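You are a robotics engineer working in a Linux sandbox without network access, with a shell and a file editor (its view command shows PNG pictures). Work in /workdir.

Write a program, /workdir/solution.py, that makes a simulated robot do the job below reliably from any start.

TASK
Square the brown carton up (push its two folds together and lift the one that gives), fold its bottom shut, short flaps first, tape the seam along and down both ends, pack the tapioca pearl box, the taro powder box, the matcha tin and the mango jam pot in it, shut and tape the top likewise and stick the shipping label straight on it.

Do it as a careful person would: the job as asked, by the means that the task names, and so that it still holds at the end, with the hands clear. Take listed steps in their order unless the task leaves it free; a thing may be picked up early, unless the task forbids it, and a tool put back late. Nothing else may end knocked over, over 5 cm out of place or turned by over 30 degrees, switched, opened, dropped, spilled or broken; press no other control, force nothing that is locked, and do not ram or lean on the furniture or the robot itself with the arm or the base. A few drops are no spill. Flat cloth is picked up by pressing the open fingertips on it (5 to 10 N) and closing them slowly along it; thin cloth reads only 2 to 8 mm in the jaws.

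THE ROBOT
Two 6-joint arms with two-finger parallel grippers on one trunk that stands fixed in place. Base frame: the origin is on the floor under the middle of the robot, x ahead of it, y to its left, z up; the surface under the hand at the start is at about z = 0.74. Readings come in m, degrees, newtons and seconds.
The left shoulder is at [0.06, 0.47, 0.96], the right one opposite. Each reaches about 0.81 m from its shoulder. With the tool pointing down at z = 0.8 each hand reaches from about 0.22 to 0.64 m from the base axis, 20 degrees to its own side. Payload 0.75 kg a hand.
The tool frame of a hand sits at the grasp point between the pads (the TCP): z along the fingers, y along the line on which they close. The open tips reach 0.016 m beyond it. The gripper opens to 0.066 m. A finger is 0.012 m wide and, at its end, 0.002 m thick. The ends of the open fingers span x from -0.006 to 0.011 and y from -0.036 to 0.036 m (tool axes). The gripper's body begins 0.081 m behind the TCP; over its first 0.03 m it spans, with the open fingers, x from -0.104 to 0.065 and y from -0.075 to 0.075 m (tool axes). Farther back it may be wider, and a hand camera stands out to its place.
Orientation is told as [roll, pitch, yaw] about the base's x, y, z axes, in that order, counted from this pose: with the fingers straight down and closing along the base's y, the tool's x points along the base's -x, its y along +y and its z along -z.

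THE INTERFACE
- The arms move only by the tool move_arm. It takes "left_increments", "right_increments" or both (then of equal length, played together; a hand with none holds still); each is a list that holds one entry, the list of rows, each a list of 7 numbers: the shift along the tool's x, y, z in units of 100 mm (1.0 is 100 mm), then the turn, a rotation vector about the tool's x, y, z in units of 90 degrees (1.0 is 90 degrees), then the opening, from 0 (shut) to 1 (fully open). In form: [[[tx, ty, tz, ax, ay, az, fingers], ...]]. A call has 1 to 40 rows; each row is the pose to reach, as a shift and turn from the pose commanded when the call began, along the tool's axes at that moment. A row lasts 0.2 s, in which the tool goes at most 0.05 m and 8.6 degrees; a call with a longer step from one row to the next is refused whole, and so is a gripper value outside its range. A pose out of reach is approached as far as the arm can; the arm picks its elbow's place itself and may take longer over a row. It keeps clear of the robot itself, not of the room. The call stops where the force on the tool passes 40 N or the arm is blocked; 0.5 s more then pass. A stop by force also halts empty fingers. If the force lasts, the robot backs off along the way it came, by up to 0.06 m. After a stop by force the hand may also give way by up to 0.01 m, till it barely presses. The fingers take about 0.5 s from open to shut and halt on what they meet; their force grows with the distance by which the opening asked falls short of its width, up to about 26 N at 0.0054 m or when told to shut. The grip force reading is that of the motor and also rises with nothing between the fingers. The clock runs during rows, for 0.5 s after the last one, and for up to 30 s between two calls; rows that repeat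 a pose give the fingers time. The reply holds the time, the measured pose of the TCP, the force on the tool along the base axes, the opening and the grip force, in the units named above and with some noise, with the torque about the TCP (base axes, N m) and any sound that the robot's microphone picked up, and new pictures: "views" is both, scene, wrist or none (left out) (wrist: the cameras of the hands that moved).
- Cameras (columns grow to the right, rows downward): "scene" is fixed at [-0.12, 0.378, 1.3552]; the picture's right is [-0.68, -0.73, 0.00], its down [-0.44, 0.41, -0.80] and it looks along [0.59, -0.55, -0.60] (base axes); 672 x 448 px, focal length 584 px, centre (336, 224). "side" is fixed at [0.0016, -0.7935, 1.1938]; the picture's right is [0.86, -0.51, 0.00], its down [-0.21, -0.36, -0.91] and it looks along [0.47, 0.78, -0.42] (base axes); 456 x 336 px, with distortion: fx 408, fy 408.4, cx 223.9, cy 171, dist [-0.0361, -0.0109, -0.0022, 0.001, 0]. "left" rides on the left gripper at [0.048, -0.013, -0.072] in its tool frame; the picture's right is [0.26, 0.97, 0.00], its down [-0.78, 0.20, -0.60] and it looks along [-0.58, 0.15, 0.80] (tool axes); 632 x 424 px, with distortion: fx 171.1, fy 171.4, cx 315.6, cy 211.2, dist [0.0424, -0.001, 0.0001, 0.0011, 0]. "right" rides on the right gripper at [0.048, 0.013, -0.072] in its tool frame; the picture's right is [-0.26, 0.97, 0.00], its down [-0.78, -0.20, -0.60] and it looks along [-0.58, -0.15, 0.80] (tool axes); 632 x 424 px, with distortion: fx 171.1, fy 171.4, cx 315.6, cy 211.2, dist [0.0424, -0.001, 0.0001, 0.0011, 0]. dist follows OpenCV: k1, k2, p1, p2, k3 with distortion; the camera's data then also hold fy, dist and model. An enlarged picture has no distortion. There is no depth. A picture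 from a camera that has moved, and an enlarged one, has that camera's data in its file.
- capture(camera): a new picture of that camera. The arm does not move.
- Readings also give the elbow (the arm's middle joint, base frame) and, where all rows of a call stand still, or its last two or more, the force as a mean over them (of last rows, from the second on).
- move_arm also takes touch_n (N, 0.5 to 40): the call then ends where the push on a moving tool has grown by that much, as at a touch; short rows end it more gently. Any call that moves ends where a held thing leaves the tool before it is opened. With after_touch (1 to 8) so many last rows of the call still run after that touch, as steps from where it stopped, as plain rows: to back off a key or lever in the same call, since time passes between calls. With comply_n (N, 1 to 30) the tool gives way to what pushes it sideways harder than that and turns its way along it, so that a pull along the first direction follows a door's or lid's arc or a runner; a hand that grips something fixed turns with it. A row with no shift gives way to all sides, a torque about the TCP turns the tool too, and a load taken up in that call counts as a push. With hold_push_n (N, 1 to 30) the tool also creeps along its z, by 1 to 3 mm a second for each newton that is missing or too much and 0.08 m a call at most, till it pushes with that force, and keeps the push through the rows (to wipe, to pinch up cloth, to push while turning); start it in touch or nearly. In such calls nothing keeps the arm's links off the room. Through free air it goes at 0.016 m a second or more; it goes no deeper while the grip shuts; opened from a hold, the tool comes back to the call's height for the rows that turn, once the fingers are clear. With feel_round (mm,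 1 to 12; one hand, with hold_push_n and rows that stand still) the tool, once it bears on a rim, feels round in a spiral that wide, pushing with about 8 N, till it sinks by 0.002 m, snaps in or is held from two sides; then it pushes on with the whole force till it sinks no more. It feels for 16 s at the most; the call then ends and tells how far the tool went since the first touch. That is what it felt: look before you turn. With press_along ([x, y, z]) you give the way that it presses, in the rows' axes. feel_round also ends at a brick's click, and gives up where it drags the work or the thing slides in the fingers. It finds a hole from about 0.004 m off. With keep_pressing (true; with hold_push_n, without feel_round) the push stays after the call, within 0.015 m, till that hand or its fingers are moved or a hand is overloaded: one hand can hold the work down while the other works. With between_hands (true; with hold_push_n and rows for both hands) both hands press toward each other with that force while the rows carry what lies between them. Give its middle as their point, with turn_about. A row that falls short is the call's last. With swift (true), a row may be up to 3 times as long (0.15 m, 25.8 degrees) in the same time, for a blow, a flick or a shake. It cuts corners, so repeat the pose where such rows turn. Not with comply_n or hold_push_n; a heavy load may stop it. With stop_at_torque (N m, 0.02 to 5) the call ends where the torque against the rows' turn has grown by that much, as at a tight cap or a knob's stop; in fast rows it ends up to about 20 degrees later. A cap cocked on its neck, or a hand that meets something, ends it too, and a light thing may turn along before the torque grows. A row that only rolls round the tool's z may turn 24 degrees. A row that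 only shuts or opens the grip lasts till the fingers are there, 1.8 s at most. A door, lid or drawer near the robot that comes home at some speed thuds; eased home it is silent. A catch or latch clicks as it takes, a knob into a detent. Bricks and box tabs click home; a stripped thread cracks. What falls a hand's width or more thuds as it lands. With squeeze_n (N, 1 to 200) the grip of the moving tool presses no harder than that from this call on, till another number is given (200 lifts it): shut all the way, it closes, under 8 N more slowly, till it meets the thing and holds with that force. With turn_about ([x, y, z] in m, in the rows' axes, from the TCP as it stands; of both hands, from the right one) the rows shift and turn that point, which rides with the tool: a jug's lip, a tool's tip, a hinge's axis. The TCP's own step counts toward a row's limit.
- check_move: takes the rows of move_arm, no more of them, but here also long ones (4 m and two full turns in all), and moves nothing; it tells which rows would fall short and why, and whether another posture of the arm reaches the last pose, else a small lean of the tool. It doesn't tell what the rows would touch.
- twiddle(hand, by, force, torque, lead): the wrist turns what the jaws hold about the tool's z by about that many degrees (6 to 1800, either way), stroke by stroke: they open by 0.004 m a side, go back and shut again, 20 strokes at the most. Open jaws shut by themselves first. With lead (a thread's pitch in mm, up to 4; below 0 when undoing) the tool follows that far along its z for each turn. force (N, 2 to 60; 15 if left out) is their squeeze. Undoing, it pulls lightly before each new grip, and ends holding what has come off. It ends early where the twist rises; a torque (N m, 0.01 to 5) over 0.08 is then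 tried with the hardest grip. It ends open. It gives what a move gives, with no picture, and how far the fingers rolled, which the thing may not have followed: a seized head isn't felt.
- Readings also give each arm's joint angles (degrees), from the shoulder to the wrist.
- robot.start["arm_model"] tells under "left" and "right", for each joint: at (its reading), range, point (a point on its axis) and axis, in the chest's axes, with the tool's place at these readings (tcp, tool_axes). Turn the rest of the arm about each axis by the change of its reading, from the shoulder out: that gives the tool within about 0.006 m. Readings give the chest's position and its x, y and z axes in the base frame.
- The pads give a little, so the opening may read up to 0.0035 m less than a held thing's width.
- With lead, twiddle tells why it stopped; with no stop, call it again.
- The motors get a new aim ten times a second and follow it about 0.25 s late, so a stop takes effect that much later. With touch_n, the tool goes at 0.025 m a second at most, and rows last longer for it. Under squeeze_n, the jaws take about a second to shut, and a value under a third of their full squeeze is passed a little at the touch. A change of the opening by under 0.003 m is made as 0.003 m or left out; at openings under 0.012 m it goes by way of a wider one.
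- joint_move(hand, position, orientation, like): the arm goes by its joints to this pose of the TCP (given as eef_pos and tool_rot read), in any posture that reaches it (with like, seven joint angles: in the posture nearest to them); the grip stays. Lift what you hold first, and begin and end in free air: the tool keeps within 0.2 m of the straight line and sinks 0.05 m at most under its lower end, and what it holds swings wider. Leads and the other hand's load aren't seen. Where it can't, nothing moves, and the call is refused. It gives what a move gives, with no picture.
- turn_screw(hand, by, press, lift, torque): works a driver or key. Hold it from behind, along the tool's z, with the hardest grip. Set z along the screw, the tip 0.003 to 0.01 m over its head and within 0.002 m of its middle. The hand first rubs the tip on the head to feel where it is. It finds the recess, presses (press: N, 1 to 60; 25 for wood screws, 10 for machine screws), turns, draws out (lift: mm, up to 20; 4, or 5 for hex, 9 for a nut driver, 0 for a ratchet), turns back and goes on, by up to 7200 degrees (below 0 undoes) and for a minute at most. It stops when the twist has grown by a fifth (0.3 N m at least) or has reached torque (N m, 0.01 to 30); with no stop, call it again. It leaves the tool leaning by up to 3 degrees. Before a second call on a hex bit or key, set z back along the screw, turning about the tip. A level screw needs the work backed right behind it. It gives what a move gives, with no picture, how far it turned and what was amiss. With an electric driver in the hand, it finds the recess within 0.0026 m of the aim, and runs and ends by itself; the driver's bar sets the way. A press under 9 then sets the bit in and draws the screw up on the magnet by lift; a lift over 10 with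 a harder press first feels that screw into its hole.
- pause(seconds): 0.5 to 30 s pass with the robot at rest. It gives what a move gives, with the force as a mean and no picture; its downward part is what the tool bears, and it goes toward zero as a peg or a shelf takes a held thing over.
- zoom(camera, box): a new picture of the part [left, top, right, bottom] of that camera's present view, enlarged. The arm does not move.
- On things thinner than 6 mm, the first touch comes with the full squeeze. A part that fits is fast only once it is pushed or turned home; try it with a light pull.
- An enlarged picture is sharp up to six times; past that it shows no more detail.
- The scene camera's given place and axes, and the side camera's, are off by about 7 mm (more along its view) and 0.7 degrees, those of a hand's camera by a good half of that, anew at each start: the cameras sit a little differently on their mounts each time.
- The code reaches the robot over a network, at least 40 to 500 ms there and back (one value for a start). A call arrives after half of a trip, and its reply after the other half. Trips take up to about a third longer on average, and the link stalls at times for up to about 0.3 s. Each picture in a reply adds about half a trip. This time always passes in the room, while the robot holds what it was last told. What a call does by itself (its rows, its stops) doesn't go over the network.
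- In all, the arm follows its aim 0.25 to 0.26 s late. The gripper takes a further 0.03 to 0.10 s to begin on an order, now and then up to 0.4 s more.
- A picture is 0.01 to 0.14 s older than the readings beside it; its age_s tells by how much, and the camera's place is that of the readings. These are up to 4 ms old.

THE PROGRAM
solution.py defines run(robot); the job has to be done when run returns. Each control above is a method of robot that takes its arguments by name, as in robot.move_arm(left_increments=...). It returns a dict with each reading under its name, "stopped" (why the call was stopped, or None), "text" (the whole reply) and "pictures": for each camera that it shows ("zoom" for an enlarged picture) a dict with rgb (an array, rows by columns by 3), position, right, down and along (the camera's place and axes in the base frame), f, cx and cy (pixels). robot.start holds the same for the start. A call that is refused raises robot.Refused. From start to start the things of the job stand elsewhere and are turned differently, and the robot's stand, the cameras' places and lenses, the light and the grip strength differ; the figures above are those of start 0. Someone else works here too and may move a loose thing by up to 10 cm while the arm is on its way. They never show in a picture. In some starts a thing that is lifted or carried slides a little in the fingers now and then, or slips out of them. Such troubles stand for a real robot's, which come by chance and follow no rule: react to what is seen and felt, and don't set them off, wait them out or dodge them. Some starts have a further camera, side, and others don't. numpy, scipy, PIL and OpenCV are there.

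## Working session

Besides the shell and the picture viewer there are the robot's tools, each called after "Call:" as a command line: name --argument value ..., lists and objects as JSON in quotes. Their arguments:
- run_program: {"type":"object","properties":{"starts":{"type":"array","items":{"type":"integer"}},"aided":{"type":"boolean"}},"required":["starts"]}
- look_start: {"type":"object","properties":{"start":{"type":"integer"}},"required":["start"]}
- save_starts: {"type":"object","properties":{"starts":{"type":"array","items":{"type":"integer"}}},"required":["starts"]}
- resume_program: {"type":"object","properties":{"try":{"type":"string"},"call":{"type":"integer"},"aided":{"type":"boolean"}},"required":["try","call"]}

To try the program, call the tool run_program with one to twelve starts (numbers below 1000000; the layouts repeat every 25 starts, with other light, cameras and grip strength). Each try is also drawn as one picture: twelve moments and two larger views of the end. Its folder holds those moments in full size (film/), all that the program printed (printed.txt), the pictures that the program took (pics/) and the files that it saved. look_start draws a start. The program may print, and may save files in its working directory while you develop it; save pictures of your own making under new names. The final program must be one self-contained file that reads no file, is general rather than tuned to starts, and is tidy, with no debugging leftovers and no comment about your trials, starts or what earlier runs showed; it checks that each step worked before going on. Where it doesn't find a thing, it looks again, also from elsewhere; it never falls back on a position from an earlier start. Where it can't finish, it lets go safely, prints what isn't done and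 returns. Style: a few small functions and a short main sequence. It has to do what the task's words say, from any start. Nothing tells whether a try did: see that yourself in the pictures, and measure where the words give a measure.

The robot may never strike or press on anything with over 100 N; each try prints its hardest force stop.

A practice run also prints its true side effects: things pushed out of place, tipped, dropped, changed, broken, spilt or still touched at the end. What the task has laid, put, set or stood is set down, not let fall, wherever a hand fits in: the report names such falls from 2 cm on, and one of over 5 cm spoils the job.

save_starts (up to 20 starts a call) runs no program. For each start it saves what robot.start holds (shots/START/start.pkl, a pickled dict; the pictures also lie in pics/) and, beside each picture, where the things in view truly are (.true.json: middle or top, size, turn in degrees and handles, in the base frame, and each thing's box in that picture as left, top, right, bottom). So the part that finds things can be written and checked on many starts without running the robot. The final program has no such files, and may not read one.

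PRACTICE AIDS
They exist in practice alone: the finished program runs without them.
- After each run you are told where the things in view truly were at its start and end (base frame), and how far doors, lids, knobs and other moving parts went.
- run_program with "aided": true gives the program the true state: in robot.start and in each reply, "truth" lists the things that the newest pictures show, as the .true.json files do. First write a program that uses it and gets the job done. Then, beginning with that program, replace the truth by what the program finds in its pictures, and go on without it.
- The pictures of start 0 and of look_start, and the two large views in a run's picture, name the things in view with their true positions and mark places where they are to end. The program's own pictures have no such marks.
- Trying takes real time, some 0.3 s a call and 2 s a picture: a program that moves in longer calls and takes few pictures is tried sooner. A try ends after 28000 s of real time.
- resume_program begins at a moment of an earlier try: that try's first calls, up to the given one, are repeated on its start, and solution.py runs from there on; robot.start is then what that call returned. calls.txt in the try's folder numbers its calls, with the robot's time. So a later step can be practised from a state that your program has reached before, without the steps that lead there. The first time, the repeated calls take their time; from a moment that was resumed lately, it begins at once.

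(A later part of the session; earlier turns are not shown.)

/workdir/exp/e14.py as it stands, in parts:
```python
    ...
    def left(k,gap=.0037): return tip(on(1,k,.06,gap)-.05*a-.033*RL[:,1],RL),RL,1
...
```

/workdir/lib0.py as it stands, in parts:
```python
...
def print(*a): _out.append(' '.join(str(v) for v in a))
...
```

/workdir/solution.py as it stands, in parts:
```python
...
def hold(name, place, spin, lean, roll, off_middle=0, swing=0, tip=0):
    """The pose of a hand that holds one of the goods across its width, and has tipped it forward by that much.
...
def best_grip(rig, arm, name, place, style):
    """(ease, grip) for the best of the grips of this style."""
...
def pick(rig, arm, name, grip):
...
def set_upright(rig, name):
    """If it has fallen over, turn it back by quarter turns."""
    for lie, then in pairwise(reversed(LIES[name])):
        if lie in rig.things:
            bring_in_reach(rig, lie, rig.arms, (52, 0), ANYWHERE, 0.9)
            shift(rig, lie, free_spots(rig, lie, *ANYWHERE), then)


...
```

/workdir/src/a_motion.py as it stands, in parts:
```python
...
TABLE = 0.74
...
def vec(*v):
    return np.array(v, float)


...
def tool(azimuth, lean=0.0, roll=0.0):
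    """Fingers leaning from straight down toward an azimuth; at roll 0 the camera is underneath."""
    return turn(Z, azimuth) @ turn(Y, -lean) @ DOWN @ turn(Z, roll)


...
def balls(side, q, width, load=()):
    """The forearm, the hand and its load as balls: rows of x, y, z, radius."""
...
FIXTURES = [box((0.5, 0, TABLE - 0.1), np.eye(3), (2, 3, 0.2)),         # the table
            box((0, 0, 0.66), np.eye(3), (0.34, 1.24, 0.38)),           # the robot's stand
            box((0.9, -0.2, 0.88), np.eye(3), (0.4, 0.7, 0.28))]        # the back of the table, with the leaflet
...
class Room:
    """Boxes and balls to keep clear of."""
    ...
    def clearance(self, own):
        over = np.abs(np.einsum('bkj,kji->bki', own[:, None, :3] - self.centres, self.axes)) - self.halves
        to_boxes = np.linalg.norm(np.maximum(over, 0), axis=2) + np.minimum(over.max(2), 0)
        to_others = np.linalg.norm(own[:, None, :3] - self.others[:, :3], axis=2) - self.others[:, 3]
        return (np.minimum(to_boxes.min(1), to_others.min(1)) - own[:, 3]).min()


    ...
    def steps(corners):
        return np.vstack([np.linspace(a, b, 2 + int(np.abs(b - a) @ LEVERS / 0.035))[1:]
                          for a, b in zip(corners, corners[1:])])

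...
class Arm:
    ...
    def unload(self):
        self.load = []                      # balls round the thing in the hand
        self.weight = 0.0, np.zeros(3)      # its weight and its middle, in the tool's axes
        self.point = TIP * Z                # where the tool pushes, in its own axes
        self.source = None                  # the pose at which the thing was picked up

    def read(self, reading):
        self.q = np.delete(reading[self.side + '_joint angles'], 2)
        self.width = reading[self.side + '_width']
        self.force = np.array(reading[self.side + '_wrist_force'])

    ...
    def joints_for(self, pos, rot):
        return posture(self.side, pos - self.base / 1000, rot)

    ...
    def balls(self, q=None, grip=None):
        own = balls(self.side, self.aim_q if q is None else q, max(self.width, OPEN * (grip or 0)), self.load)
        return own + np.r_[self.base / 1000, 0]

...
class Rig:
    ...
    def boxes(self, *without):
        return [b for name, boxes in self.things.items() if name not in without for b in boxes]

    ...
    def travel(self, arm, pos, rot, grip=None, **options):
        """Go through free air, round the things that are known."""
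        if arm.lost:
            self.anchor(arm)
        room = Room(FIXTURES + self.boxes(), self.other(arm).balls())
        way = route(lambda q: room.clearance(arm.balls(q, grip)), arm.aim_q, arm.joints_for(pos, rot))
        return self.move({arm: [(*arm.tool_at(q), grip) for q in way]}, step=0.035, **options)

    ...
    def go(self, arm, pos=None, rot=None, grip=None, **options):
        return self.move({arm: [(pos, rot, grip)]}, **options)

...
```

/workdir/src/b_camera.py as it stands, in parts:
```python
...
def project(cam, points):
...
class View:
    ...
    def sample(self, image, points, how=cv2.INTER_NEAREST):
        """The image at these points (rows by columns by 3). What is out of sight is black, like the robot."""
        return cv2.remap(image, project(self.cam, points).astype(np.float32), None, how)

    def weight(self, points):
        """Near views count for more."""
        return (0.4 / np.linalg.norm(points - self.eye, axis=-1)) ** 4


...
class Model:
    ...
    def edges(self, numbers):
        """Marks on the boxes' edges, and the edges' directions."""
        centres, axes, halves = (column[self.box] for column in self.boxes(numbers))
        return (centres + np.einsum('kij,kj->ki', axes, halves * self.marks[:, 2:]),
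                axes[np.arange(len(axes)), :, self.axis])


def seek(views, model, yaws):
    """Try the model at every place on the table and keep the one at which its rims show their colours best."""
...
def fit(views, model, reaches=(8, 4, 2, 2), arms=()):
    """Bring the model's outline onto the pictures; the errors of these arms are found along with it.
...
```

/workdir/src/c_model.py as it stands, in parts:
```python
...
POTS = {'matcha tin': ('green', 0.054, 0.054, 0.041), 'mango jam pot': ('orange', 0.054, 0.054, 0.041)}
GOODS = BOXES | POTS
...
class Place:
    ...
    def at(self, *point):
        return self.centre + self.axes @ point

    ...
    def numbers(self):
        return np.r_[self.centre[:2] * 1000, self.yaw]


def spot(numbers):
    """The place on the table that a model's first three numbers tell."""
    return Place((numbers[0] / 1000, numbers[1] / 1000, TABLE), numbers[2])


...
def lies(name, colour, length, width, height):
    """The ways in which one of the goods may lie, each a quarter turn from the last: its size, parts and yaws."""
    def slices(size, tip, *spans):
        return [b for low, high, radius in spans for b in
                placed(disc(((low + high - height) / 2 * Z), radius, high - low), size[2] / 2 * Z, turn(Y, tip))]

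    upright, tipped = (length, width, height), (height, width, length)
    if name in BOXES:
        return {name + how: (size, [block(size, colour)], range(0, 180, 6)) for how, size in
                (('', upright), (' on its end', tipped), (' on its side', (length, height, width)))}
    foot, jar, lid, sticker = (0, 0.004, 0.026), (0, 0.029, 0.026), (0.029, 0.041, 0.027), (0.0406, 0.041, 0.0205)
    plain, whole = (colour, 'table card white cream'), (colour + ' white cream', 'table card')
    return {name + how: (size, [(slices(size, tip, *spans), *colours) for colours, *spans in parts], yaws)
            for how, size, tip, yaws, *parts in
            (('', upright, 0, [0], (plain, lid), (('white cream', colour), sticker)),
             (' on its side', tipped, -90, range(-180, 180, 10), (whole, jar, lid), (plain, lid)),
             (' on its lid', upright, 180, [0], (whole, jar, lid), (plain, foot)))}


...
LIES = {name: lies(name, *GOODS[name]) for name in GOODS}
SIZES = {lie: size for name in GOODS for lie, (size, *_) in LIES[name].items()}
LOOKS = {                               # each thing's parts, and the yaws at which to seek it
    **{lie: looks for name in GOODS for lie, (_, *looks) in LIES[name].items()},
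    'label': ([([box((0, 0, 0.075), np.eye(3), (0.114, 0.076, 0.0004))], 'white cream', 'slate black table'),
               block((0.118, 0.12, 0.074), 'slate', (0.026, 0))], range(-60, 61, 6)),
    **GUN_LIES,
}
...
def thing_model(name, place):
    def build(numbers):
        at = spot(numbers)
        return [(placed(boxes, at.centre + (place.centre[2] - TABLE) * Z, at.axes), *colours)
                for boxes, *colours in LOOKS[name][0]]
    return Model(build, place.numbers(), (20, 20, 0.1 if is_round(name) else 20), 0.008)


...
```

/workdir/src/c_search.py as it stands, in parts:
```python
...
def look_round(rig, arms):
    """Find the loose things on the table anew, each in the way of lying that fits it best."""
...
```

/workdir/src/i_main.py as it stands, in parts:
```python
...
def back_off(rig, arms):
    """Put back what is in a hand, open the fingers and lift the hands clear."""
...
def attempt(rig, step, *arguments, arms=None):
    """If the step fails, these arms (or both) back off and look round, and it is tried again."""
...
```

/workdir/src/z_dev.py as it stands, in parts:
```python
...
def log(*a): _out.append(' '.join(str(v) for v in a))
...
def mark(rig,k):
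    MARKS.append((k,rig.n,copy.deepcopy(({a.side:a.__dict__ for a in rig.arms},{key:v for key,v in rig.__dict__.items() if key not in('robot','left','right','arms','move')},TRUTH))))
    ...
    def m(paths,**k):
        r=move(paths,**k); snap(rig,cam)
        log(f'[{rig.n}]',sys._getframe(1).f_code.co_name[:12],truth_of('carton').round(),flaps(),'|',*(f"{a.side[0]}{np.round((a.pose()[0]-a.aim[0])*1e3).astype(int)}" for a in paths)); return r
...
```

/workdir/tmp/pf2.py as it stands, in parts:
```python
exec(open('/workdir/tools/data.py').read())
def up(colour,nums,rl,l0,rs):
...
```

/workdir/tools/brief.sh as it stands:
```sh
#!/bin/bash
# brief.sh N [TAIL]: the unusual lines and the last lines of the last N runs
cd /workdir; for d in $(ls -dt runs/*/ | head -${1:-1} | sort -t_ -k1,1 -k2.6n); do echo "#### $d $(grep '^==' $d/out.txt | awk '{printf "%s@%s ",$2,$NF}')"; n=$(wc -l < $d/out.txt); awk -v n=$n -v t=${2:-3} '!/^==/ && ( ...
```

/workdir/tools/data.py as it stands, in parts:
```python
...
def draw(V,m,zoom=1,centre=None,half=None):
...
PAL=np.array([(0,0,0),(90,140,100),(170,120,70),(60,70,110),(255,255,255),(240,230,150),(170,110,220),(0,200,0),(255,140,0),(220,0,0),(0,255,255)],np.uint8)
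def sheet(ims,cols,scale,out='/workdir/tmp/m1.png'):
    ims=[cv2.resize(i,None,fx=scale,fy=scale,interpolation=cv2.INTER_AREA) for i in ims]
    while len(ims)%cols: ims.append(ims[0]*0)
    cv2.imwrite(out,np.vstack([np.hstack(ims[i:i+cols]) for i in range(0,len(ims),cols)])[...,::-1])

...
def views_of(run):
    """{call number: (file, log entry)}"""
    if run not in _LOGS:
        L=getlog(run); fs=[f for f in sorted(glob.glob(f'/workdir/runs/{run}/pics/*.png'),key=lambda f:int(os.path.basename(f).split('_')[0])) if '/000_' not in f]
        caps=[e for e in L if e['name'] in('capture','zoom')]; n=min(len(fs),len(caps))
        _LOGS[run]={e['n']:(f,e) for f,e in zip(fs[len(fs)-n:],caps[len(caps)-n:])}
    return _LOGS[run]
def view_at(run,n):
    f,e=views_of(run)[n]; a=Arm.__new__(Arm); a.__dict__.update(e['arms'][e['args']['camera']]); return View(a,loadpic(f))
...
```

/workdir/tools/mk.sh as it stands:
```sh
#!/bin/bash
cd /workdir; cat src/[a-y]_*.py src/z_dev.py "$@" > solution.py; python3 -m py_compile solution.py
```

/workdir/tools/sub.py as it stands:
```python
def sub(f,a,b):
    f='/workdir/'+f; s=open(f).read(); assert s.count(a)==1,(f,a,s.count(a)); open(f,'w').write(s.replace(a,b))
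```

```bash
cd /workdir && cat > tmp/ed.py <<'E'
exec(open('/workdir/tools/sub.py').read())
sub('src/c_model.py',"foot, jar, lid, sticker = (0, 0.004, 0.026), (0, 0.029, 0.026), (0.029, 0.041, 0.027), (0.0406, 0.041, 0.0205)",
 "foot, jar = (0.0005, 0.004, 0.0253), (0.0005, 0.029, 0.0253)\n    lid, sticker = (0.029, 0.041, 0.0266), (0.0406, 0.041, 0.0205)")
E
python3 tmp/ed.py
cat > exp/drop_goods.py <<'E'
def true_lie(name):
    t=TRUTH[name]; h=2*(t['centre'][2]-TABLE)
    if name in POTS: return name+('' if t['tilt']<15 else ' on its lid' if t['tilt']>165 else ' on its side' if abs(t['tilt']-90)<8 else ' ???')
    best=min(LIES[name],key=lambda l:abs(SIZES[l][2]-h)); return best if abs(SIZES[best][2]-h)<.004 else name+' ???'
def state(name): t=TRUTH[name]; return f"{true_lie(name)} {t['centre']} yaw {t['yaw']} tilt {t['tilt']}"
def drop(rig,name,rnd):
    for _ in range(3000):
        arm=rig.arms[rnd.integers(2)]; style=(rnd.choice((0,15,30,45)),rnd.choice((0,180)))
        ease,grip=best_grip(rig,arm,name,rig.places[name],style)
        if ease<.6: continue
        for _ in range(60):
            pos=vec(rnd.uniform(.32,.5),rnd.uniform(0,.28),rnd.uniform(.8,.86)); rot=tool(rnd.uniform(-180,180),rnd.uniform(30,100),rnd.uniform(-180,180))
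            up=rot@hold(name,rig.places[name],*grip)[1].T@Z; tilt=np.degrees(np.arccos(up[2]))
            if tilt<rnd.choice((70,70,120 if name in POTS else 80)) or rig.ease(arm,[(pos,rot)],name)<.9: continue
            own=arm.balls(arm.joints_for(pos,rot),1)
            if Room(FIXTURES+rig.boxes(name)).clearance(own)<.015 or Room(rig.boxes(name)).clearance(np.array([(*pos[:2],.77,.03)]))<.035: continue
            pick(rig,arm,name,grip); rig.travel(arm,pos,rot); arm.unload(); rig.go(arm,grip=1); back_off(rig,[arm]); return True
def main(rig):
    steps(rig,0,0); rnd=np.random.default_rng(int(abs(rig.left.offset[0])*1e6))
    for k in range(6):
        name=list(GOODS)[(2,0,3,1,2,3)[k]]; mark(rig,100+k); log(f'== {100+k} drop at call {rig.n}')
        try:
            if not drop(rig,name,rnd): continue
        except Failed as e: log('NOTE drop failed',e); back_off(rig,rig.arms)
        look_round(rig,rig.arms); got=[l for l in LIES[name] if l in rig.things]
        log('NOTE',state(name),'|','OK' if got==[true_lie(name)] else f'WRONG {got}',rig.places[got[0]].numbers().round() if got else '')
        mark(rig,200+k)
        if not got: return
        if got!=[name]:
            attempt(rig,lambda rig:[set_upright(rig,n) for n in GOODS]); log('NOTE   ->',state(name))
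TRIES=2
E
tools/mk.sh exp/drop_goods.py
```

```text
(no output)
```

Call:
run_program --starts '[1,2,3,6,9,11]' --aided true

```text
start 1: the program ran to its end; ended at 301 s after 122 calls; force stops 0; side effects: parcel matcha was dropped, not set down; matcha tin was let fall 5 cm into its place; picture: runs/117_start1/film.png
truly, at the start (base frame, m): brown carton middle [0.435, -0.125, 0.742], turned -62.0 degrees; tapioca pearl box middle [0.321, 0.245, 0.76], turned -9.0 degrees; brown carton inside top [0.395, -0.146, 0.828], turned -62.0 degrees; taro powder box middle [0.352, 0.101, 0.758], turned 67.0 degrees; matcha tin middle [0.465, 0.144, 0.76], turned 144.0 degrees; mango jam pot middle [0.601, 0.278, 0.76], turned 63.0 degrees; shipping label middle [0.59, 0.153, 0.815], turned -123.0 degrees; label feeder middle [0.611, 0.139, 0.777], turned -123.0 degrees; brown carton left bottom flap middle [0.339, -0.136, 0.749], turned to 0.0 degrees (shut 90.0, open 0.0); brown carton front bottom flap middle [0.352, -0.169, 0.742], turned to 0.0 degrees (shut 90.0, open 0.0); brown carton left wall middle [0.418, -0.094, 0.749], turned to 2.0 degrees (shut 90.0, open 0.0); brown carton left top flap middle [0.498, -0.051, 0.749], turned to 0.0 degrees (shut 90.0, open 0.0); brown carton front top flap middle [0.518, -0.08, 0.742], turned to 0.0 degrees (shut 90.0, open 0.0); brown carton back bottom flap middle [0.432, -0.319, 0.752], turned to 0.0 degrees (shut 90.0, open 0.0); brown carton back wall middle [0.515, -0.274, 0.752], turned to 178.0 degrees (shut 90.0, open 0.0); brown carton right bottom flap middle [0.452, -0.348, 0.745], turned to -0.0 degrees (shut 90.0, open 0.0)
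truly, at the end (base frame, m): brown carton middle [0.435, -0.125, 0.742], turned -62.0 degrees; tapioca pearl box middle [0.321, 0.245, 0.76], turned -9.0 degrees; brown carton inside top [0.395, -0.146, 0.828], turned -62.0 degrees; taro powder box middle [0.351, 0.101, 0.758], turned 67.0 degrees; matcha tin middle [0.399, 0.042, 0.767], turned 105.0 degrees; mango jam pot middle [0.601, 0.278, 0.76], turned 63.0 degrees; shipping label middle [0.59, 0.153, 0.815], turned -123.0 degrees; brown carton back bottom flap middle [0.432, -0.319, 0.752], turned to 0.0 degrees (shut 90.0, open 0.0); brown carton right bottom flap middle [0.452, -0.348, 0.745], turned to -0.0 degrees (shut 90.0, open 0.0); red tape gun middle [0.512, -0.507, 0.769], turned 26.0 degrees; brown carton back wall middle [0.515, -0.274, 0.752], turned to 178.0 degrees (shut 90.0, open 0.0); label feeder middle [0.611, 0.139, 0.777], turned -123.0 degrees; brown carton front bottom flap middle [0.352, -0.169, 0.742], turned to 0.0 degrees (shut 90.0, open 0.0); brown carton left bottom flap middle [0.339, -0.136, 0.749], turned to 0.0 degrees (shut 90.0, open 0.0); brown carton back top flap middle [0.597, -0.23, 0.752], turned to 0.0 degrees (shut 90.0, open 0.0)
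truly, parts that move: brown carton left bottom flap turns from 90 (shut) to 0 (open) degrees: 0 at the start, 0 to 0 on the way, 0 at the end; brown carton front bottom flap turns from 90 (shut) to 0 (open) degrees: 0 at the start, 0 to 0 on the way, 0 at the end; brown carton left wall turns from 90 (shut) to 0 (open) degrees: 2 at the start, 2 to 2 on the way, 2 at the end; brown carton left top flap turns from 90 (shut) to 0 (open) degrees: 0 at the start, 0 to 0 on the way, 0 at the end; brown carton front top flap turns from 90 (shut) to 0 (open) degrees: 0 at the start, 0 to 0 on the way, 0 at the end; brown carton back bottom flap turns from 90 (shut) to 0 (open) degrees: 0 at the start, 0 to 0 on the way, 0 at the end; brown carton back wall turns from 90 (shut) to 0 (open) degrees: 178 at the start, 178 to 178 on the way, 178 at the end; brown carton right bottom flap turns from 90 (shut) to 0 (open) degrees: -0 at the start, -0 to -0 on the way, -0 at the end

start 2: the program ran to its end; ended at 1200 s after 489 calls; force stops 0; side effects: none; picture: runs/117_start2/film.png
truly, at the start (base frame, m): brown carton middle [0.365, -0.142, 0.742], turned -70.0 degrees; tapioca pearl box middle [0.346, 0.15, 0.76], turned 42.0 degrees; brown carton inside top [0.323, -0.158, 0.828], turned -70.0 degrees; taro powder box middle [0.224, 0.114, 0.758], turned -103.0 degrees; matcha tin middle [0.457, 0.06, 0.76], turned -95.0 degrees; mango jam pot middle [0.294, 0.315, 0.76], turned 16.0 degrees; shipping label middle [0.582, 0.11, 0.815], turned -108.0 degrees; brown carton left bottom flap middle [0.268, -0.141, 0.749], turned to 0.0 degrees (shut 90.0, open 0.0); brown carton left wall middle [0.353, -0.109, 0.749], turned to 2.0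 degrees (shut 90.0, open 0.0); brown carton front bottom flap middle [0.277, -0.175, 0.742], turned to 0.0 degrees (shut 90.0, open 0.0); brown carton left top flap middle [0.437, -0.078, 0.749], turned to 0.0 degrees (shut 90.0, open 0.0); label feeder middle [0.607, 0.102, 0.777], turned -108.0 degrees; brown carton front top flap middle [0.453, -0.109, 0.742], turned to 0.0 degrees (shut 90.0, open 0.0); brown carton back bottom flap middle [0.336, -0.334, 0.752], turned to 0.0 degrees (shut 90.0, open 0.0); brown carton back wall middle [0.424, -0.301, 0.752], turned to 178.0 degrees (shut 90.0, open 0.0); brown carton back top flap middle [0.512, -0.269, 0.752], turned to 0.0 degrees (shut 90.0, open 0.0)
truly, at the end (base frame, m): brown carton middle [0.364, -0.143, 0.742], turned -69.0 degrees; tapioca pearl box middle [0.314, 0.061, 0.76], turned 135.0 degrees; brown carton inside top [0.322, -0.158, 0.828], turned -69.0 degrees; taro powder box middle [0.224, 0.114, 0.758], turned -103.0 degrees; matcha tin middle [0.265, 0.309, 0.761], turned 119.0 degrees; mango jam pot middle [0.601, 0.191, 0.766], turned 171.0 degrees; shipping label middle [0.582, 0.11, 0.815], turned -108.0 degrees; brown carton back bottom flap middle [0.337, -0.335, 0.752], turned to 0.0 degrees (shut 90.0, open 0.0); red tape gun middle [0.452, -0.546, 0.769], turned 3.0 degrees; brown carton back wall middle [0.424, -0.302, 0.752], turned to 178.0 degrees (shut 90.0, open 0.0); brown carton back top flap middle [0.512, -0.268, 0.752], turned to 0.0 degrees (shut 90.0, open 0.0); brown carton front bottom flap middle [0.276, -0.176, 0.742], turned to 0.0 degrees (shut 90.0, open 0.0); label feeder middle [0.607, 0.102, 0.777], turned -108.0 degrees; brown carton left bottom flap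 middle [0.268, -0.142, 0.749], turned to 0.0 degrees (shut 90.0, open 0.0); brown carton left wall middle [0.352, -0.11, 0.749], turned to 2.0 degrees (shut 90.0, open 0.0)
truly, parts that move: brown carton left bottom flap turns from 90 (shut) to 0 (open) degrees: 0 at the start, 0 to 0 on the way, 0 at the end; brown carton left wall turns from 90 (shut) to 0 (open) degrees: 2 at the start, 2 to 2 on the way, 2 at the end; brown carton front bottom flap turns from 90 (shut) to 0 (open) degrees: 0 at the start, 0 to 0 on the way, 0 at the end; brown carton left top flap turns from 90 (shut) to 0 (open) degrees: 0 at the start, 0 to 0 on the way, 0 at the end; brown carton front top flap turns from 90 (shut) to 0 (open) degrees: 0 at the start, 0 to 0 on the way, 0 at the end; brown carton back bottom flap turns from 90 (shut) to 0 (open) degrees: 0 at the start, 0 to 0 on the way, 0 at the end; brown carton back wall turns from 90 (shut) to 0 (open) degrees: 178 at the start, 178 to 178 on the way, 178 at the end; brown carton back top flap turns from 90 (shut) to 0 (open) degrees: 0 at the start, 0 to 0 on the way, 0 at the end

start 3: the program ran to its end; ended at 1040 s after 427 calls; force stops 0; side effects: parcel jam was dropped, not set down; mango jam pot was let fall 7 cm into its place; picture: runs/117_start3/film.png
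truly, at the start (base frame, m): brown carton middle [0.44, -0.105, 0.742], turned -90.0 degrees; tapioca pearl box middle [0.311, 0.12, 0.76], turned -105.0 degrees; brown carton inside top [0.395, -0.105, 0.828], turned -90.0 degrees; taro powder box middle [0.411, 0.244, 0.758], turned 79.0 degrees; matcha tin middle [0.443, 0.141, 0.76], turned 53.0 degrees; mango jam pot middle [0.523, 0.271, 0.76], turned 62.0 degrees; shipping label middle [0.605, 0.14, 0.815], turned -90.0 degrees; label feeder middle [0.631, 0.14, 0.777], turned -90.0 degrees; brown carton left bottom flap middle [0.35, -0.07, 0.749], turned to 0.0 degrees (shut 90.0, open 0.0); brown carton front bottom flap middle [0.346, -0.105, 0.742], turned to 0.0 degrees (shut 90.0, open 0.0); brown carton left wall middle [0.44, -0.07, 0.749], turned to 2.0 degrees (shut 90.0, open 0.0); brown carton back bottom flap middle [0.346, -0.275, 0.752], turned to 0.0 degrees (shut 90.0, open 0.0); brown carton right bottom flap middle [0.35, -0.31, 0.745], turned to -0.0 degrees (shut 90.0, open 0.0); brown carton back wall middle [0.44, -0.275, 0.752], turned to 178.0 degrees (shut 90.0, open 0.0); brown carton left top flap middle [0.53, -0.07, 0.749], turned to 0.0 degrees (shut 90.0, open 0.0); brown carton front top flap middle [0.534, -0.105, 0.742], turned to 0.0 degrees (shut 90.0, open 0.0)
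truly, at the end (base frame, m): tapioca pearl box middle [0.33, 0.106, 0.76], turned -91.0 degrees; brown carton inside top [0.395, -0.106, 0.828], turned -90.0 degrees; taro powder box middle [0.411, 0.244, 0.758], turned 79.0 degrees; matcha tin middle [0.435, 0.352, 0.761], turned -45.0 degrees; mango jam pot middle [0.548, 0.12, 0.767], turned 42.0 degrees; shipping label middle [0.605, 0.14, 0.815], turned -90.0 degrees; red tape gun middle [0.464, -0.516, 0.769], turned 10.0 degrees; brown carton right bottom flap middle [0.35, -0.311, 0.745], turned to -0.0 degrees (shut 90.0, open 0.0); brown carton back bottom flap middle [0.346, -0.276, 0.752], turned to 0.0 degrees (shut 90.0, open 0.0); brown carton right wall middle [0.44, -0.312, 0.745], turned to 2.0 degrees (shut 90.0, open 0.0); brown carton back wall middle [0.44, -0.276, 0.752], turned to 178.0 degrees (shut 90.0, open 0.0); brown carton right top flap middle [0.53, -0.311, 0.745], turned to -0.0 degrees (shut 90.0, open 0.0); brown carton back top flap middle [0.534, -0.276, 0.752], turned to 0.0 degrees (shut 90.0, open 0.0); label feeder middle [0.631, 0.14, 0.777], turned -90.0 degrees; brown carton left bottom flap middle [0.35, -0.071, 0.749], turned to 0.0 degrees (shut 90.0, open 0.0); brown carton left wall middle [0.44, -0.071, 0.749], turned to 2.0 degrees (shut 90.0, open 0.0)
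truly, parts that move: brown carton left bottom flap turns from 90 (shut) to 0 (open) degrees: 0 at the start, 0 to 0 on the way, 0 at the end; brown carton front bottom flap turns from 90 (shut) to 0 (open) degrees: 0 at the start, 0 to 0 on the way, 0 at the end; brown carton left wall turns from 90 (shut) to 0 (open) degrees: 2 at the start, 2 to 2 on the way, 2 at the end; brown carton back bottom flap turns from 90 (shut) to 0 (open) degrees: 0 at the start, 0 to 0 on the way, 0 at the end; brown carton right bottom flap turns from 90 (shut) to 0 (open) degrees: -0 at the start, -0 to -0 on the way, -0 at the end; brown carton back wall turns from 90 (shut) to 0 (open) degrees: 178 at the start, 178 to 178 on the way, 178 at the end; brown carton left top flap turns from 90 (shut) to 0 (open) degrees: 0 at the start, 0 to 0 on the way, 0 at the end; brown carton front top flap turns from 90 (shut) to 0 (open) degrees: 0 at the start, 0 to 0 on the way, 0 at the end
Trying again: the matcha tin on its side is not to be seen.

start 6: the program ran to its end; ended at 319 s after 122 calls; force stops 0; side effects: parcel matcha was dropped, not set down; matcha tin was let fall 8 cm into its place; picture: runs/117_start6/film.png
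truly, at the start (base frame, m): brown carton middle [0.424, -0.096, 0.742], turned -90.0 degrees; tapioca pearl box middle [0.343, 0.208, 0.76], turned 73.0 degrees; brown carton inside top [0.379, -0.096, 0.828], turned -90.0 degrees; taro powder box middle [0.399, 0.312, 0.758], turned -16.0 degrees; matcha tin middle [0.543, 0.244, 0.76], turned 76.0 degrees; mango jam pot middle [0.462, 0.106, 0.76], turned 127.0 degrees; shipping label middle [0.666, 0.119, 0.815], turned -112.0 degrees; brown carton left bottom flap middle [0.334, -0.061, 0.749], turned to 0.0 degrees (shut 90.0, open 0.0); brown carton front bottom flap middle [0.33, -0.096, 0.742], turned to 0.0 degrees (shut 90.0, open 0.0); brown carton left wall middle [0.423, -0.061, 0.749], turned to 2.0 degrees (shut 90.0, open 0.0); brown carton back bottom flap middle [0.33, -0.266, 0.752], turned to 0.0 degrees (shut 90.0, open 0.0); brown carton right bottom flap middle [0.334, -0.301, 0.745], turned to -0.0 degrees (shut 90.0, open 0.0); brown carton back wall middle [0.424, -0.266, 0.752], turned to 178.0 degrees (shut 90.0, open 0.0); brown carton left top flap middle [0.513, -0.06, 0.749], turned to 0.0 degrees (shut 90.0, open 0.0); brown carton right wall middle [0.424, -0.301, 0.745], turned to 2.0 degrees (shut 90.0, open 0.0); brown carton front top flap middle [0.517, -0.095, 0.742], turned to 0.0 degrees (shut 90.0, open 0.0)
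truly, at the end (base frame, m): tapioca pearl box middle [0.343, 0.208, 0.76], turned 73.0 degrees; brown carton inside top [0.379, -0.096, 0.829], turned -90.0 degrees; taro powder box middle [0.399, 0.312, 0.758], turned -16.0 degrees; matcha tin middle [0.343, 0.034, 0.765], turned 65.0 degrees; mango jam pot middle [0.462, 0.106, 0.76], turned 127.0 degrees; shipping label middle [0.666, 0.119, 0.815], turned -112.0 degrees; red tape gun middle [0.469, -0.468, 0.769], turned 16.0 degrees; brown carton right bottom flap middle [0.334, -0.301, 0.745], turned to -0.0 degrees (shut 90.0, open 0.0); brown carton right wall middle [0.424, -0.301, 0.745], turned to 2.0 degrees (shut 90.0, open 0.0); brown carton back bottom flap middle [0.33, -0.266, 0.752], turned to 0.0 degrees (shut 90.0, open 0.0); brown carton back wall middle [0.424, -0.266, 0.752], turned to 178.0 degrees (shut 90.0, open 0.0); brown carton back top flap middle [0.518, -0.265, 0.752], turned to 0.0 degrees (shut 90.0, open 0.0); brown carton left bottom flap middle [0.334, -0.061, 0.748], turned to 0.4 degrees (shut 90.0, open 0.0); brown carton left wall middle [0.424, -0.061, 0.749], turned to 2.0 degrees (shut 90.0, open 0.0)
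truly, parts that move: brown carton left bottom flap turns from 90 (shut) to 0 (open) degrees: 0 at the start, 0 to 0.4 on the way, 0.4 at the end; brown carton front bottom flap turns from 90 (shut) to 0 (open) degrees: 0 at the start, 0 to 0 on the way, -0 at the end; brown carton left wall turns from 90 (shut) to 0 (open) degrees: 2 at the start, 2 to 2 on the way, 2 at the end; brown carton back bottom flap turns from 90 (shut) to 0 (open) degrees: 0 at the start, 0 to 0 on the way, 0 at the end; brown carton right bottom flap turns from 90 (shut) to 0 (open) degrees: -0 at the start, -0 to -0 on the way, -0 at the end; brown carton back wall turns from 90 (shut) to 0 (open) degrees: 178 at the start, 178 to 178 on the way, 178 at the end; brown carton left top flap turns from 90 (shut) to 0 (open) degrees: 0 at the start, 0 to 0 on the way, 0 at the end; brown carton right wall turns from 90 (shut) to 0 (open) degrees: 2 at the start, 2 to 2 on the way, 2 at the end

start 9: the program ran to its end; ended at 739 s after 286 calls; force stops 0; side effects: none; picture: runs/117_start9/film.png
truly, at the start (base frame, m): brown carton middle [0.39, -0.105, 0.742], turned -90.0 degrees; tapioca pearl box middle [0.25, 0.088, 0.76], turned -162.0 degrees; brown carton inside top [0.345, -0.105, 0.828], turned -90.0 degrees; taro powder box middle [0.399, 0.269, 0.758], turned 6.0 degrees; matcha tin middle [0.445, 0.09, 0.76], turned -90.0 degrees; mango jam pot middle [0.379, 0.181, 0.76], turned -120.0 degrees; shipping label middle [0.555, 0.14, 0.815], turned -90.0 degrees; brown carton left bottom flap middle [0.3, -0.07, 0.749], turned to 0.0 degrees (shut 90.0, open 0.0); brown carton front bottom flap middle [0.296, -0.105, 0.742], turned to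 0.0 degrees (shut 90.0, open 0.0); brown carton left wall middle [0.39, -0.07, 0.749], turned to 2.0 degrees (shut 90.0, open 0.0); label feeder middle [0.581, 0.14, 0.777], turned -90.0 degrees; brown carton back bottom flap middle [0.296, -0.275, 0.752], turned to 0.0 degrees (shut 90.0, open 0.0); brown carton left top flap middle [0.48, -0.07, 0.749], turned to 0.0 degrees (shut 90.0, open 0.0); brown carton back wall middle [0.39, -0.275, 0.752], turned to 178.0 degrees (shut 90.0, open 0.0); brown carton front top flap middle [0.484, -0.105, 0.742], turned to 0.0 degrees (shut 90.0, open 0.0); brown carton right bottom flap middle [0.3, -0.31, 0.745], turned to -0.0 degrees (shut 90.0, open 0.0)
truly, at the end (base frame, m): brown carton middle [0.39, -0.105, 0.742], turned -90.0 degrees; tapioca pearl box middle [0.28, 0.109, 0.787], turned -34.0 degrees; brown carton inside top [0.345, -0.105, 0.828], turned -90.0 degrees; taro powder box middle [0.399, 0.269, 0.758], turned 6.0 degrees; matcha tin middle [0.45, 0.172, 0.761], turned -91.0 degrees; mango jam pot middle [0.379, 0.181, 0.76], turned -120.0 degrees; shipping label middle [0.555, 0.14, 0.815], turned -90.0 degrees; red tape gun middle [0.414, -0.516, 0.769], turned 10.0 degrees; brown carton right wall middle [0.39, -0.31, 0.745], turned to 2.0 degrees (shut 90.0, open 0.0); brown carton right bottom flap middle [0.3, -0.31, 0.745], turned to -0.0 degrees (shut 90.0, open 0.0); brown carton back wall middle [0.39, -0.275, 0.752], turned to 178.0 degrees (shut 90.0, open 0.0); brown carton back bottom flap middle [0.296, -0.275, 0.752], turned to 0.0 degrees (shut 90.0, open 0.0); brown carton right top flap middle [0.48, -0.31, 0.745], turned to -0.0 degrees (shut 90.0, open 0.0); brown carton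 back top flap middle [0.484, -0.275, 0.752], turned to 0.0 degrees (shut 90.0, open 0.0); label feeder middle [0.581, 0.14, 0.777], turned -90.0 degrees
truly, parts that move: brown carton left bottom flap turns from 90 (shut) to 0 (open) degrees: 0 at the start, 0 to 0 on the way, 0 at the end; brown carton front bottom flap turns from 90 (shut) to 0 (open) degrees: 0 at the start, 0 to 0 on the way, 0 at the end; brown carton left wall turns from 90 (shut) to 0 (open) degrees: 2 at the start, 2 to 2 on the way, 2 at the end; brown carton back bottom flap turns from 90 (shut) to 0 (open) degrees: 0 at the start, 0 to 0 on the way, 0 at the end; brown carton left top flap turns from 90 (shut) to 0 (open) degrees: 0 at the start, 0 to 0 on the way, 0 at the end; brown carton back wall turns from 90 (shut) to 0 (open) degrees: 178 at the start, 178 to 178 on the way, 178 at the end; brown carton front top flap turns from 90 (shut) to 0 (open) degrees: 0 at the start, 0 to 0 on the way, 0 at the end; brown carton right bottom flap turns from 90 (shut) to 0 (open) degrees: -0 at the start, -0 to -0 on the way, -0 at the end
Trying again: the tapioca pearl box on its end is not where it was.

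start 11: the program ran to its end; ended at 1011 s after 371 calls; force stops 0; side effects: parcel matcha on the floor; picture: runs/117_start11/film.png
truly, at the start (base frame, m): brown carton middle [0.351, -0.109, 0.742], turned -81.0 degrees; tapioca pearl box middle [0.471, 0.086, 0.76], turned 93.0 degrees; brown carton inside top [0.307, -0.117, 0.828], turned -81.0 degrees; taro powder box middle [0.355, 0.346, 0.758], turned -26.0 degrees; matcha tin middle [0.327, 0.196, 0.76], turned 133.0 degrees; mango jam pot middle [0.374, 0.091, 0.76], turned -83.0 degrees; shipping label middle [0.577, 0.166, 0.815], turned -80.0 degrees; brown carton left wall middle [0.345, -0.075, 0.749], turned to 2.0 degrees (shut 90.0, open 0.0); brown carton left bottom flap middle [0.257, -0.089, 0.749], turned to 0.0 degrees (shut 90.0, open 0.0); brown carton front bottom flap middle [0.259, -0.125, 0.742], turned to 0.0 degrees (shut 90.0, open 0.0); brown carton left top flap middle [0.434, -0.06, 0.749], turned to 0.0 degrees (shut 90.0, open 0.0); brown carton front top flap middle [0.444, -0.094, 0.742], turned to 0.0 degrees (shut 90.0, open 0.0); brown carton back wall middle [0.379, -0.277, 0.752], turned to 178.0 degrees (shut 90.0, open 0.0); brown carton back bottom flap middle [0.286, -0.292, 0.752], turned to 0.0 degrees (shut 90.0, open 0.0); brown carton back top flap middle [0.471, -0.261, 0.752], turned to 0.0 degrees (shut 90.0, open 0.0); label feeder middle [0.603, 0.17, 0.777], turned -80.0 degrees
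truly, at the end (base frame, m): 
truly, parts that move: brown carton left wall turns from 90 (shut) to 0 (open) degrees: 2 at the start, 2 to 2 on the way, 2 at the end; brown carton left bottom flap turns from 90 (shut) to 0 (open) degrees: 0 at the start, 0 to 0 on the way, 0 at the end; brown carton front bottom flap turns from 90 (shut) to 0 (open) degrees: 0 at the start, 0 to 0 on the way, 0 at the end; brown carton left top flap turns from 90 (shut) to 0 (open) degrees: 0 at the start, 0 to 0 on the way, 0 at the end; brown carton front top flap turns from 90 (shut) to 0 (open) degrees: 0 at the start, 0 to 0 on the way, 0 at the end; brown carton back wall turns from 90 (shut) to 0 (open) degrees: 178 at the start, 178 to 178 on the way, 178 at the end; brown carton back bottom flap turns from 90 (shut) to 0 (open) degrees: 0 at the start, 0 to 0 on the way, 0 at the end; brown carton back top flap turns from 90 (shut) to 0 (open) degrees: 0 at the start, 0 to 0 on the way, 0 at the end
```

```bash
cd /workdir && tools/brief.sh 6 1 | cut -c1-170
```

```text
#### runs/117_start1/ 0@0 end@54 100@54 
NOTE matcha tin on its side [0.399, 0.042, 0.767] yaw 105.0 tilt 88 | WRONG [] 
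#### runs/117_start2/ 0@0 end@54 100@54 101@152 102@224 103@323 104@323 105@421 
NOTE matcha tin on its side [0.401, 0.026, 0.766] yaw -125.0 tilt 88 | OK [409.  29. 145.]
NOTE   -> matcha tin [0.37, 0.358, 0.761] yaw 77.0 tilt 0
[161] STOP stopped in row 19 (left hand): the held thing left the tool; the commanded pose is now the measured one < run main drop travel move
[161] TEXT heard: thud
NOTE drop failed an arm was stopped
NOTE tapioca pearl box [0.314, 0.061, 0.76] yaw 135.0 tilt 0 | OK [323.  63. 134.]
NOTE mango jam pot on its side [0.587, 0.43, 0.767] yaw -160.0 tilt 88 | OK [596. 432. -60.]
NOTE   -> mango jam pot [0.27, 0.207, 0.761] yaw -169.0 tilt 0
NOTE matcha tin on its side [0.479, 0.002, 0.767] yaw 109.0 tilt 84 | OK [490.   5.  15.]
NOTE   -> matcha tin [0.265, 0.309, 0.761] yaw 119.0 tilt 0
NOTE mango jam pot on its side [0.601, 0.191, 0.766] yaw 171.0 tilt 88 | WRONG [] 
#### runs/117_start3/ 0@0 end@54 100@54 101@276 102@359 
[63] STOP stopped in row 16 (left hand): the held thing left the tool; the commanded pose is now the measured one < run main drop travel move
NOTE drop failed an arm was stopped
NOTE matcha tin on its lid [0.437, 0.041, 0.76] yaw 169.0 tilt 180 | OK [438.  46.  -0.]
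[183] RETRY Failed('the matcha tin on its side is not to be seen')
NOTE   -> matcha tin [0.435, 0.352, 0.761] yaw -45.0 tilt 0
NOTE tapioca pearl box on its end [0.334, 0.152, 0.787] yaw 147.0 tilt 90 | OK [333. 156.  65.]
NOTE   -> tapioca pearl box [0.33, 0.106, 0.76] yaw -91.0 tilt 180
NOTE mango jam pot on its side [0.548, 0.12, 0.767] yaw 42.0 tilt 88 | WRONG [] 
#### runs/117_start6/ 0@0 end@54 100@54 
NOTE matcha tin on its lid [0.343, 0.034, 0.765] yaw 65.0 tilt 168 | WRONG [] 
#### runs/117_start9/ 0@0 end@54 100@54 101@122 
NOTE drop failed the matcha tin is not in the fingers
NOTE matcha tin [0.45, 0.172, 0.761] yaw -91.0 tilt 0 | OK [451. 177.   0.]
NOTE tapioca pearl box on its end [0.297, 0.073, 0.787] yaw 92.0 tilt 90 | OK [297.  77. 110.]
[212] RETRY Failed('the tapioca pearl box on its end is not where it was')
[280] RETRY Failed('the tapioca pearl box on its end is not where it was')
FAIL Failed('the tapioca pearl box on its end is not where it was') <lambda>:2022 > set_upright:1380 > shift:1359 > pick:1334 > confirm:827
#### runs/117_start11/ 0@0 end@54 100@54 101@121 102@121 103@204 104@302 
NOTE drop failed something is in the way of the hand at the matcha tin
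NOTE matcha tin [0.406, 0.178, 0.761] yaw 123.0 tilt 0 | OK [405. 178.  -0.]
NOTE mango jam pot on its side [0.337, 0.096, 0.767] yaw 75.0 tilt 88 | OK [337.  95. -15.]
NOTE   -> mango jam pot [0.282, 0.114, 0.761] yaw 157.0 tilt 0
NOTE taro powder box on its end [0.308, 0.274, 0.782] yaw -25.0 tilt 90 | OK [308. 274.  65.]
NOTE   -> taro powder box [0.377, 0.307, 0.758] yaw -120.0 tilt 180
[314] TEXT heard: thud, thud, thud
NOTE matcha tin [0.406, 0.178, 0.761] yaw 123.0 tilt 0 | WRONG [] 
```

```bash
cd /workdir && python3 tools/lies.py '117_start*' | grep -v "tilt 0 .*| 0.[789][0-9] d[0-9]* y[-0-9]* | [0-9.]* | [0-9.]*$"; sed -n '/== 101/,$p' runs/117_start9/out.txt | cut -c1-150; sed -n '/on its lid/,/RETRY/p' runs/117_start3/out.txt | cut -c1-150 | head -20
```

```text
117_start1 70 17v matc z0.767 tilt 88 yaw 105 | 0.15 | 0.51 d1 y-163 | 0.27
117_start11 69 17v tapi z0.76 tilt 0 yaw 93 | 0.95 d0 y93 | 0.45 d27 y92 | 0.50 d4 y94
117_start11 69 17v taro z0.758 tilt 0 yaw -26 | 0.86 d1 y153 | 0.10 | 0.52 d3 y155
117_start11 69 17v mang z0.76 tilt 0 yaw -83 | 0.94 d1 y-0 | 0.30 | 0.43 d2 y-0
117_start11 137 17v tapi z0.76 tilt 0 yaw 93 | 0.95 d0 y93 | 0.33 | 0.50 d4 y95
117_start11 137 17v taro z0.758 tilt 0 yaw -26 | 0.89 d1 y153 | 0.19 | 0.55 d3 y156
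117_start11 137 17v mang z0.767 tilt 88 yaw 75 | 0.15 | 0.74 d1 y-15 | 0.42 d1 y0
117_start11 220 17v tapi z0.76 tilt 0 yaw 93 | 0.91 d0 y93 | 0.29 | 0.52 d4 y93
117_start11 220 17v taro z0.782 tilt 90 yaw -25 | 0.33 | 0.91 d0 y65 | 0.44 d18 y152
117_start11 319 17v tapi z0.76 tilt 0 yaw 93 | 0.95 d0 y93 | 0.41 | 0.54 d4 y94
117_start11 319 17v taro z0.758 tilt 180 yaw -120 | 0.90 d0 y60 | 0.40 | 0.29
117_start11 319 17v matc z0.761 tilt 0 yaw 123 | 0.00 | 0.19 | 0.21
117_start2 70 17v taro z0.758 tilt 0 yaw -103 | 0.71 d7 y77 | 0.29 | 0.47 d13 y77
117_start2 70 17v matc z0.766 tilt 88 yaw -125 | 0.21 | 0.75 d8 y145 | 0.31
117_start2 70 17v mang z0.76 tilt 0 yaw 16 | 0.85 d9 y-0 | 0.40 | 0.51 d11 y0
117_start2 171 17v tapi z0.76 tilt 0 yaw 135 | 0.82 d9 y134 | 0.40 | 0.49 d11 y133
117_start2 171 17v taro z0.758 tilt 0 yaw -103 | 0.76 d7 y77 | 0.25 | 0.50 d14 y77
117_start2 171 17v matc z0.761 tilt 0 yaw 77 | 0.98 d9 y-0 | 0.32 | 0.56 d8 y-0
117_start2 171 17v mang z0.76 tilt 0 yaw 16 | 0.85 d9 y-0 | 0.37 | 0.51 d11 y-0
117_start2 241 17v taro z0.758 tilt 0 yaw -103 | 0.74 d7 y77 | 0.31 | 0.48 d13 y78
117_start2 241 17v matc z0.761 tilt 0 yaw 77 | 0.96 d10 y0 | 0.24 | 0.48 d8 y-0
117_start2 241 17v mang z0.767 tilt 88 yaw -160 | 0.33 | 0.81 d10 y-60 | 0.44 d17 y0
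117_start2 339 17v tapi z0.76 tilt 0 yaw 135 | 0.86 d9 y134 | 0.37 | 0.42 d11 y135
117_start2 339 17v taro z0.758 tilt 0 yaw -103 | 0.74 d7 y77 | 0.15 | 0.47 d13 y78
117_start2 339 17v matc z0.767 tilt 84 yaw 109 | 0.19 | 0.75 d11 y15 | 0.28
117_start2 339 17v mang z0.761 tilt 0 yaw -169 | 0.88 d9 y-0 | 0.37 | 0.52 d9 y0
117_start2 437 17v taro z0.758 tilt 0 yaw -103 | 0.72 d7 y77 | 0.18 | 0.48 d13 y77
117_start2 437 17v matc z0.761 tilt 0 yaw 119 | 0.90 d9 y0 | 0.33 | 0.45 d11 y0
117_start2 437 17v mang z0.766 tilt 88 yaw 171 | 0.19 | 0.15 | 0.17
117_start3 73 17v matc z0.76 tilt 180 yaw 169 | 0.33 | 0.35 | 0.80 d5 y-0
117_start3 73 17v mang z0.76 tilt 0 yaw 62 | 0.92 d6 y0 | 0.12 | 0.51 d6 y0
117_start3 192 17v matc z0.767 tilt 88 yaw -16 | 0.19 | 0.73 d7 y77 | 0.38
117_start3 192 17v mang z0.76 tilt 0 yaw 62 | 0.88 d6 y-0 | 0.41 | 0.54 d6 y0
117_start3 292 17v tapi z0.787 tilt 90 yaw 147 | 0.19 | 0.79 d4 y65 | 0.29
117_start3 292 17v taro z0.758 tilt 0 yaw 79 | 0.81 d5 y80 | 0.28 | 0.42 d5 y81
117_start3 292 17v matc z0.761 tilt 0 yaw -45 | 0.93 d5 y0 | 0.36 | 0.55 d6 y0
117_start3 292 17v mang z0.76 tilt 0 yaw 62 | 0.90 d6 y0 | 0.39 | 0.53 d6 y0
117_start3 375 17v tapi z0.76 tilt 180 yaw -91 | 0.81 d3 y90 | 0.31 | 0.36
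117_start3 375 17v matc z0.761 tilt 0 yaw -45 | 0.93 d5 y0 | 0.35 | 0.52 d6 y0
117_start3 375 17v mang z0.767 tilt 88 yaw 42 | 0.10 | 0.22 | 0.36
117_start6 70 17v tapi z0.76 tilt 0 yaw 73 | 0.71 d3 y72 | 0.28 | 0.49 d3 y73
117_start6 70 17v matc z0.765 tilt 168 yaw 65 | 0.34 | 0.36 | 0.53 d1 y-0
117_start6 70 17v mang z0.76 tilt 0 yaw 127 | 0.79 d3 y-0 | 0.24 | 0.47 d2 y0
117_start9 70 17v matc z0.761 tilt 0 yaw -91 | 0.95 d5 y0 | 0.31 | 0.43 d4 y0
117_start9 70 17v mang z0.76 tilt 0 yaw -120 | 0.94 d4 y-0 | 0.36 | 0.51 d5 y0
117_start9 138 17v tapi z0.787 tilt 90 yaw 92 | 0.28 | 0.87 d4 y110 | 0.25
117_start9 138 17v matc z0.761 tilt 0 yaw -91 | 0.97 d5 y0 | 0.35 | 0.49 d6 y0
117_start9 138 17v mang z0.76 tilt 0 yaw -120 | 0.97 d4 y-0 | 0.41 | 0.44 d4 y-0
117_start9 221 17v tapi z0.787 tilt 90 yaw -34 | 0.19 | 0.88 d3 y31 | 0.28
117_start9 221 17v matc z0.761 tilt 0 yaw -91 | 0.96 d5 y0 | 0.36 | 0.45 d5 y0
117_start9 221 17v mang z0.76 tilt 0 yaw -120 | 0.94 d4 y-0 | 0.36 | 0.47 d2 y-0
== 101 drop at call 122
[126] tapioc 251 91 18 sh 1.00 e 1 3 0  
[190] round tape gun [ 335.5 -544.1   10.3] share 0.73
[190] round tapioca pearl box on its end [297.2  76.9 109.9] share 0.87
[190] round taro powder box [398.5 273.6   6.7] share 0.75
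[190] round matcha tin [450.5 177.3   0. ] share 0.97
[190] round mango jam pot [378.7 185.2  -0. ] share 0.97
NOTE tapioca pearl box on its end [0.297, 0.073, 0.787] yaw 92.0 tilt 90 | OK [297.  77. 110.]
[190] plan tapioca pearl box on its end left (180, 0, 0, 0, 0) [280. 110.  30.] (180, 0, 0, 0, 0, 0)
[194] tapioc 297 77 109 sh 0.92 e 0 4 17  
[205] tapioc 280 112 211 sh 0.96 e 0 3 65  
[205] plan tapioca pearl box on its end left (0, 52, 0, 0, 0) [280. 210.  90.] (0, 52, 0, 0, 0, 90)
[212] tapioc 280 113 209 sh 0.67 e 0 4 63  TOUR
[212] RETRY Failed('the tapioca pearl box on its end is not where it was')
[273] round tape gun [ 335.4 -544.2   10.4] share 0.74
[273] round tapioca pearl box on its end [279.9 112.4 210.9] share 0.88
[273] round taro powder box [398.5 273.5   6.9] share 0.76
[273] round matcha tin [450.3 177.2   0. ] share 0.96
[273] round mango jam pot [378.7 185.1  -0. ] share 0.94
[273] plan tapioca pearl box on its end left (0, 52, 0, 0, 0) [280. 210.  90.] (0, 52, 0, 0, 0, 90)
[280] tapioc 280 113 210 sh 0.74 e 0 4 64  TOUR
[280] RETRY Failed('the tapioca pearl box on its end is not where it was')
FAIL Failed('the tapioca pearl box on its end is not where it was') <lambda>:2022 > set_upright:1380 > shift:1359 > pick:1334 > confirm:827
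[126] round matcha tin on its lid [437.9  45.8  -0. ] share 0.80
[126] round mango jam pot [521.4 276.7   0. ] share 0.92
NOTE matcha tin on its lid [0.437, 0.041, 0.76] yaw 169.0 tilt 180 | OK [438.  46.  -0.]
[126] plan matcha tin on its lid left (270, 30, 0, 0, 0) [380. 360.   0.] (270, 30, 0, 0, 0, 0)
[130] matcha 438 48 0 sh 0.73 e 1 7 0  
[141] matcha 377 361 270 sh 0.68 e -3 7 -90  
[141] plan matcha tin on its lid left (345, 38, 180, 0, 0) [430. 360.   0.] (75, 38, 180, 0, 0, 90)
[145] matcha 375 359 270 sh 0.62 e -5 5 -90  
[183] matcha 430 360 75 sh 0.33 e -6 5 75  TOUR
[183] RETRY Failed('the matcha tin on its side is not to be seen')
```

```bash
cd /workdir && cat > tmp/pv.py <<'E'
exec(open('/workdir/tools/data.py').read())
ims=[]
def case(run,lo,hi,lie,nums,k=5,best=False):
    global ims
    V=[view_at(run,n) for n in views_of(run) if lo<=n<=hi]; m=thing_model(lie,spot(nums)); fit(V,m,(16,8,4,2,2)); print(run,m.numbers,round(m.share,2))
    m2=thing_model(lie,spot((0,0,0))); print('   seek',seek(V,m2,LOOKS[lie][1]),m2.numbers)
    c=spot(nums).at(0,0,.025); order=sorted(range(len(V)),key=lambda i:-V[i].weight(c)*(V[i].sample(V[i].colours,c[None,None])>0).all())[:k]
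    D=draw(V,m,3,half=30); row=[D[i] for i in order]; row2=[]
    for i in order:
        u=np.clip(project(V[i].cam,m.edges(m.numbers)[0].mean(0)),30,(602,394)).astype(int); row2.append(cv2.resize(PAL[V[i].colours[u[1]-30:u[1]+30,u[0]-30:u[0]+30]],None,fx=3,fy=3,interpolation=cv2.INTER_NEAREST))
    ims+=[x for p in zip(row,row2) for x in p]
case('117_start1',66,125,'matcha tin on its side',(400,43,-163),4)
case('117_start2',433,490,'mango jam pot on its side',(609,193,81),4)
case('117_start3',371,430,'mango jam pot on its side',(551,125,-48),4)
case('117_start3',150,183,'matcha tin on its side',(430,360,77),4)
case('117_start6',66,125,'matcha tin on its lid',(343,34,0),4)
sheet(ims,8,1)
E
python3 tmp/pv.py
```

```text
117_start1 [ 398.929   41.448 -162.334] 0.51
   seek 0.6705410399013819 [ 404.   44. -170.]
117_start2 [609.995 193.352  70.11 ] 0.41
   seek 0.5735046468384092 [ 460. -484.  120.]
117_start3 [549.112 124.754 -47.08 ] 0.59
   seek 0.5768938766431094 [528. 144. 130.]
117_start3 [433.111 360.803  76.19 ] 0.33
   seek 0.6332909555174918 [436. 388.  90.]
117_start6 [341.608  34.284  -0.001] 0.53
   seek 0.7902509414938332 [340.  36.   0.]
```

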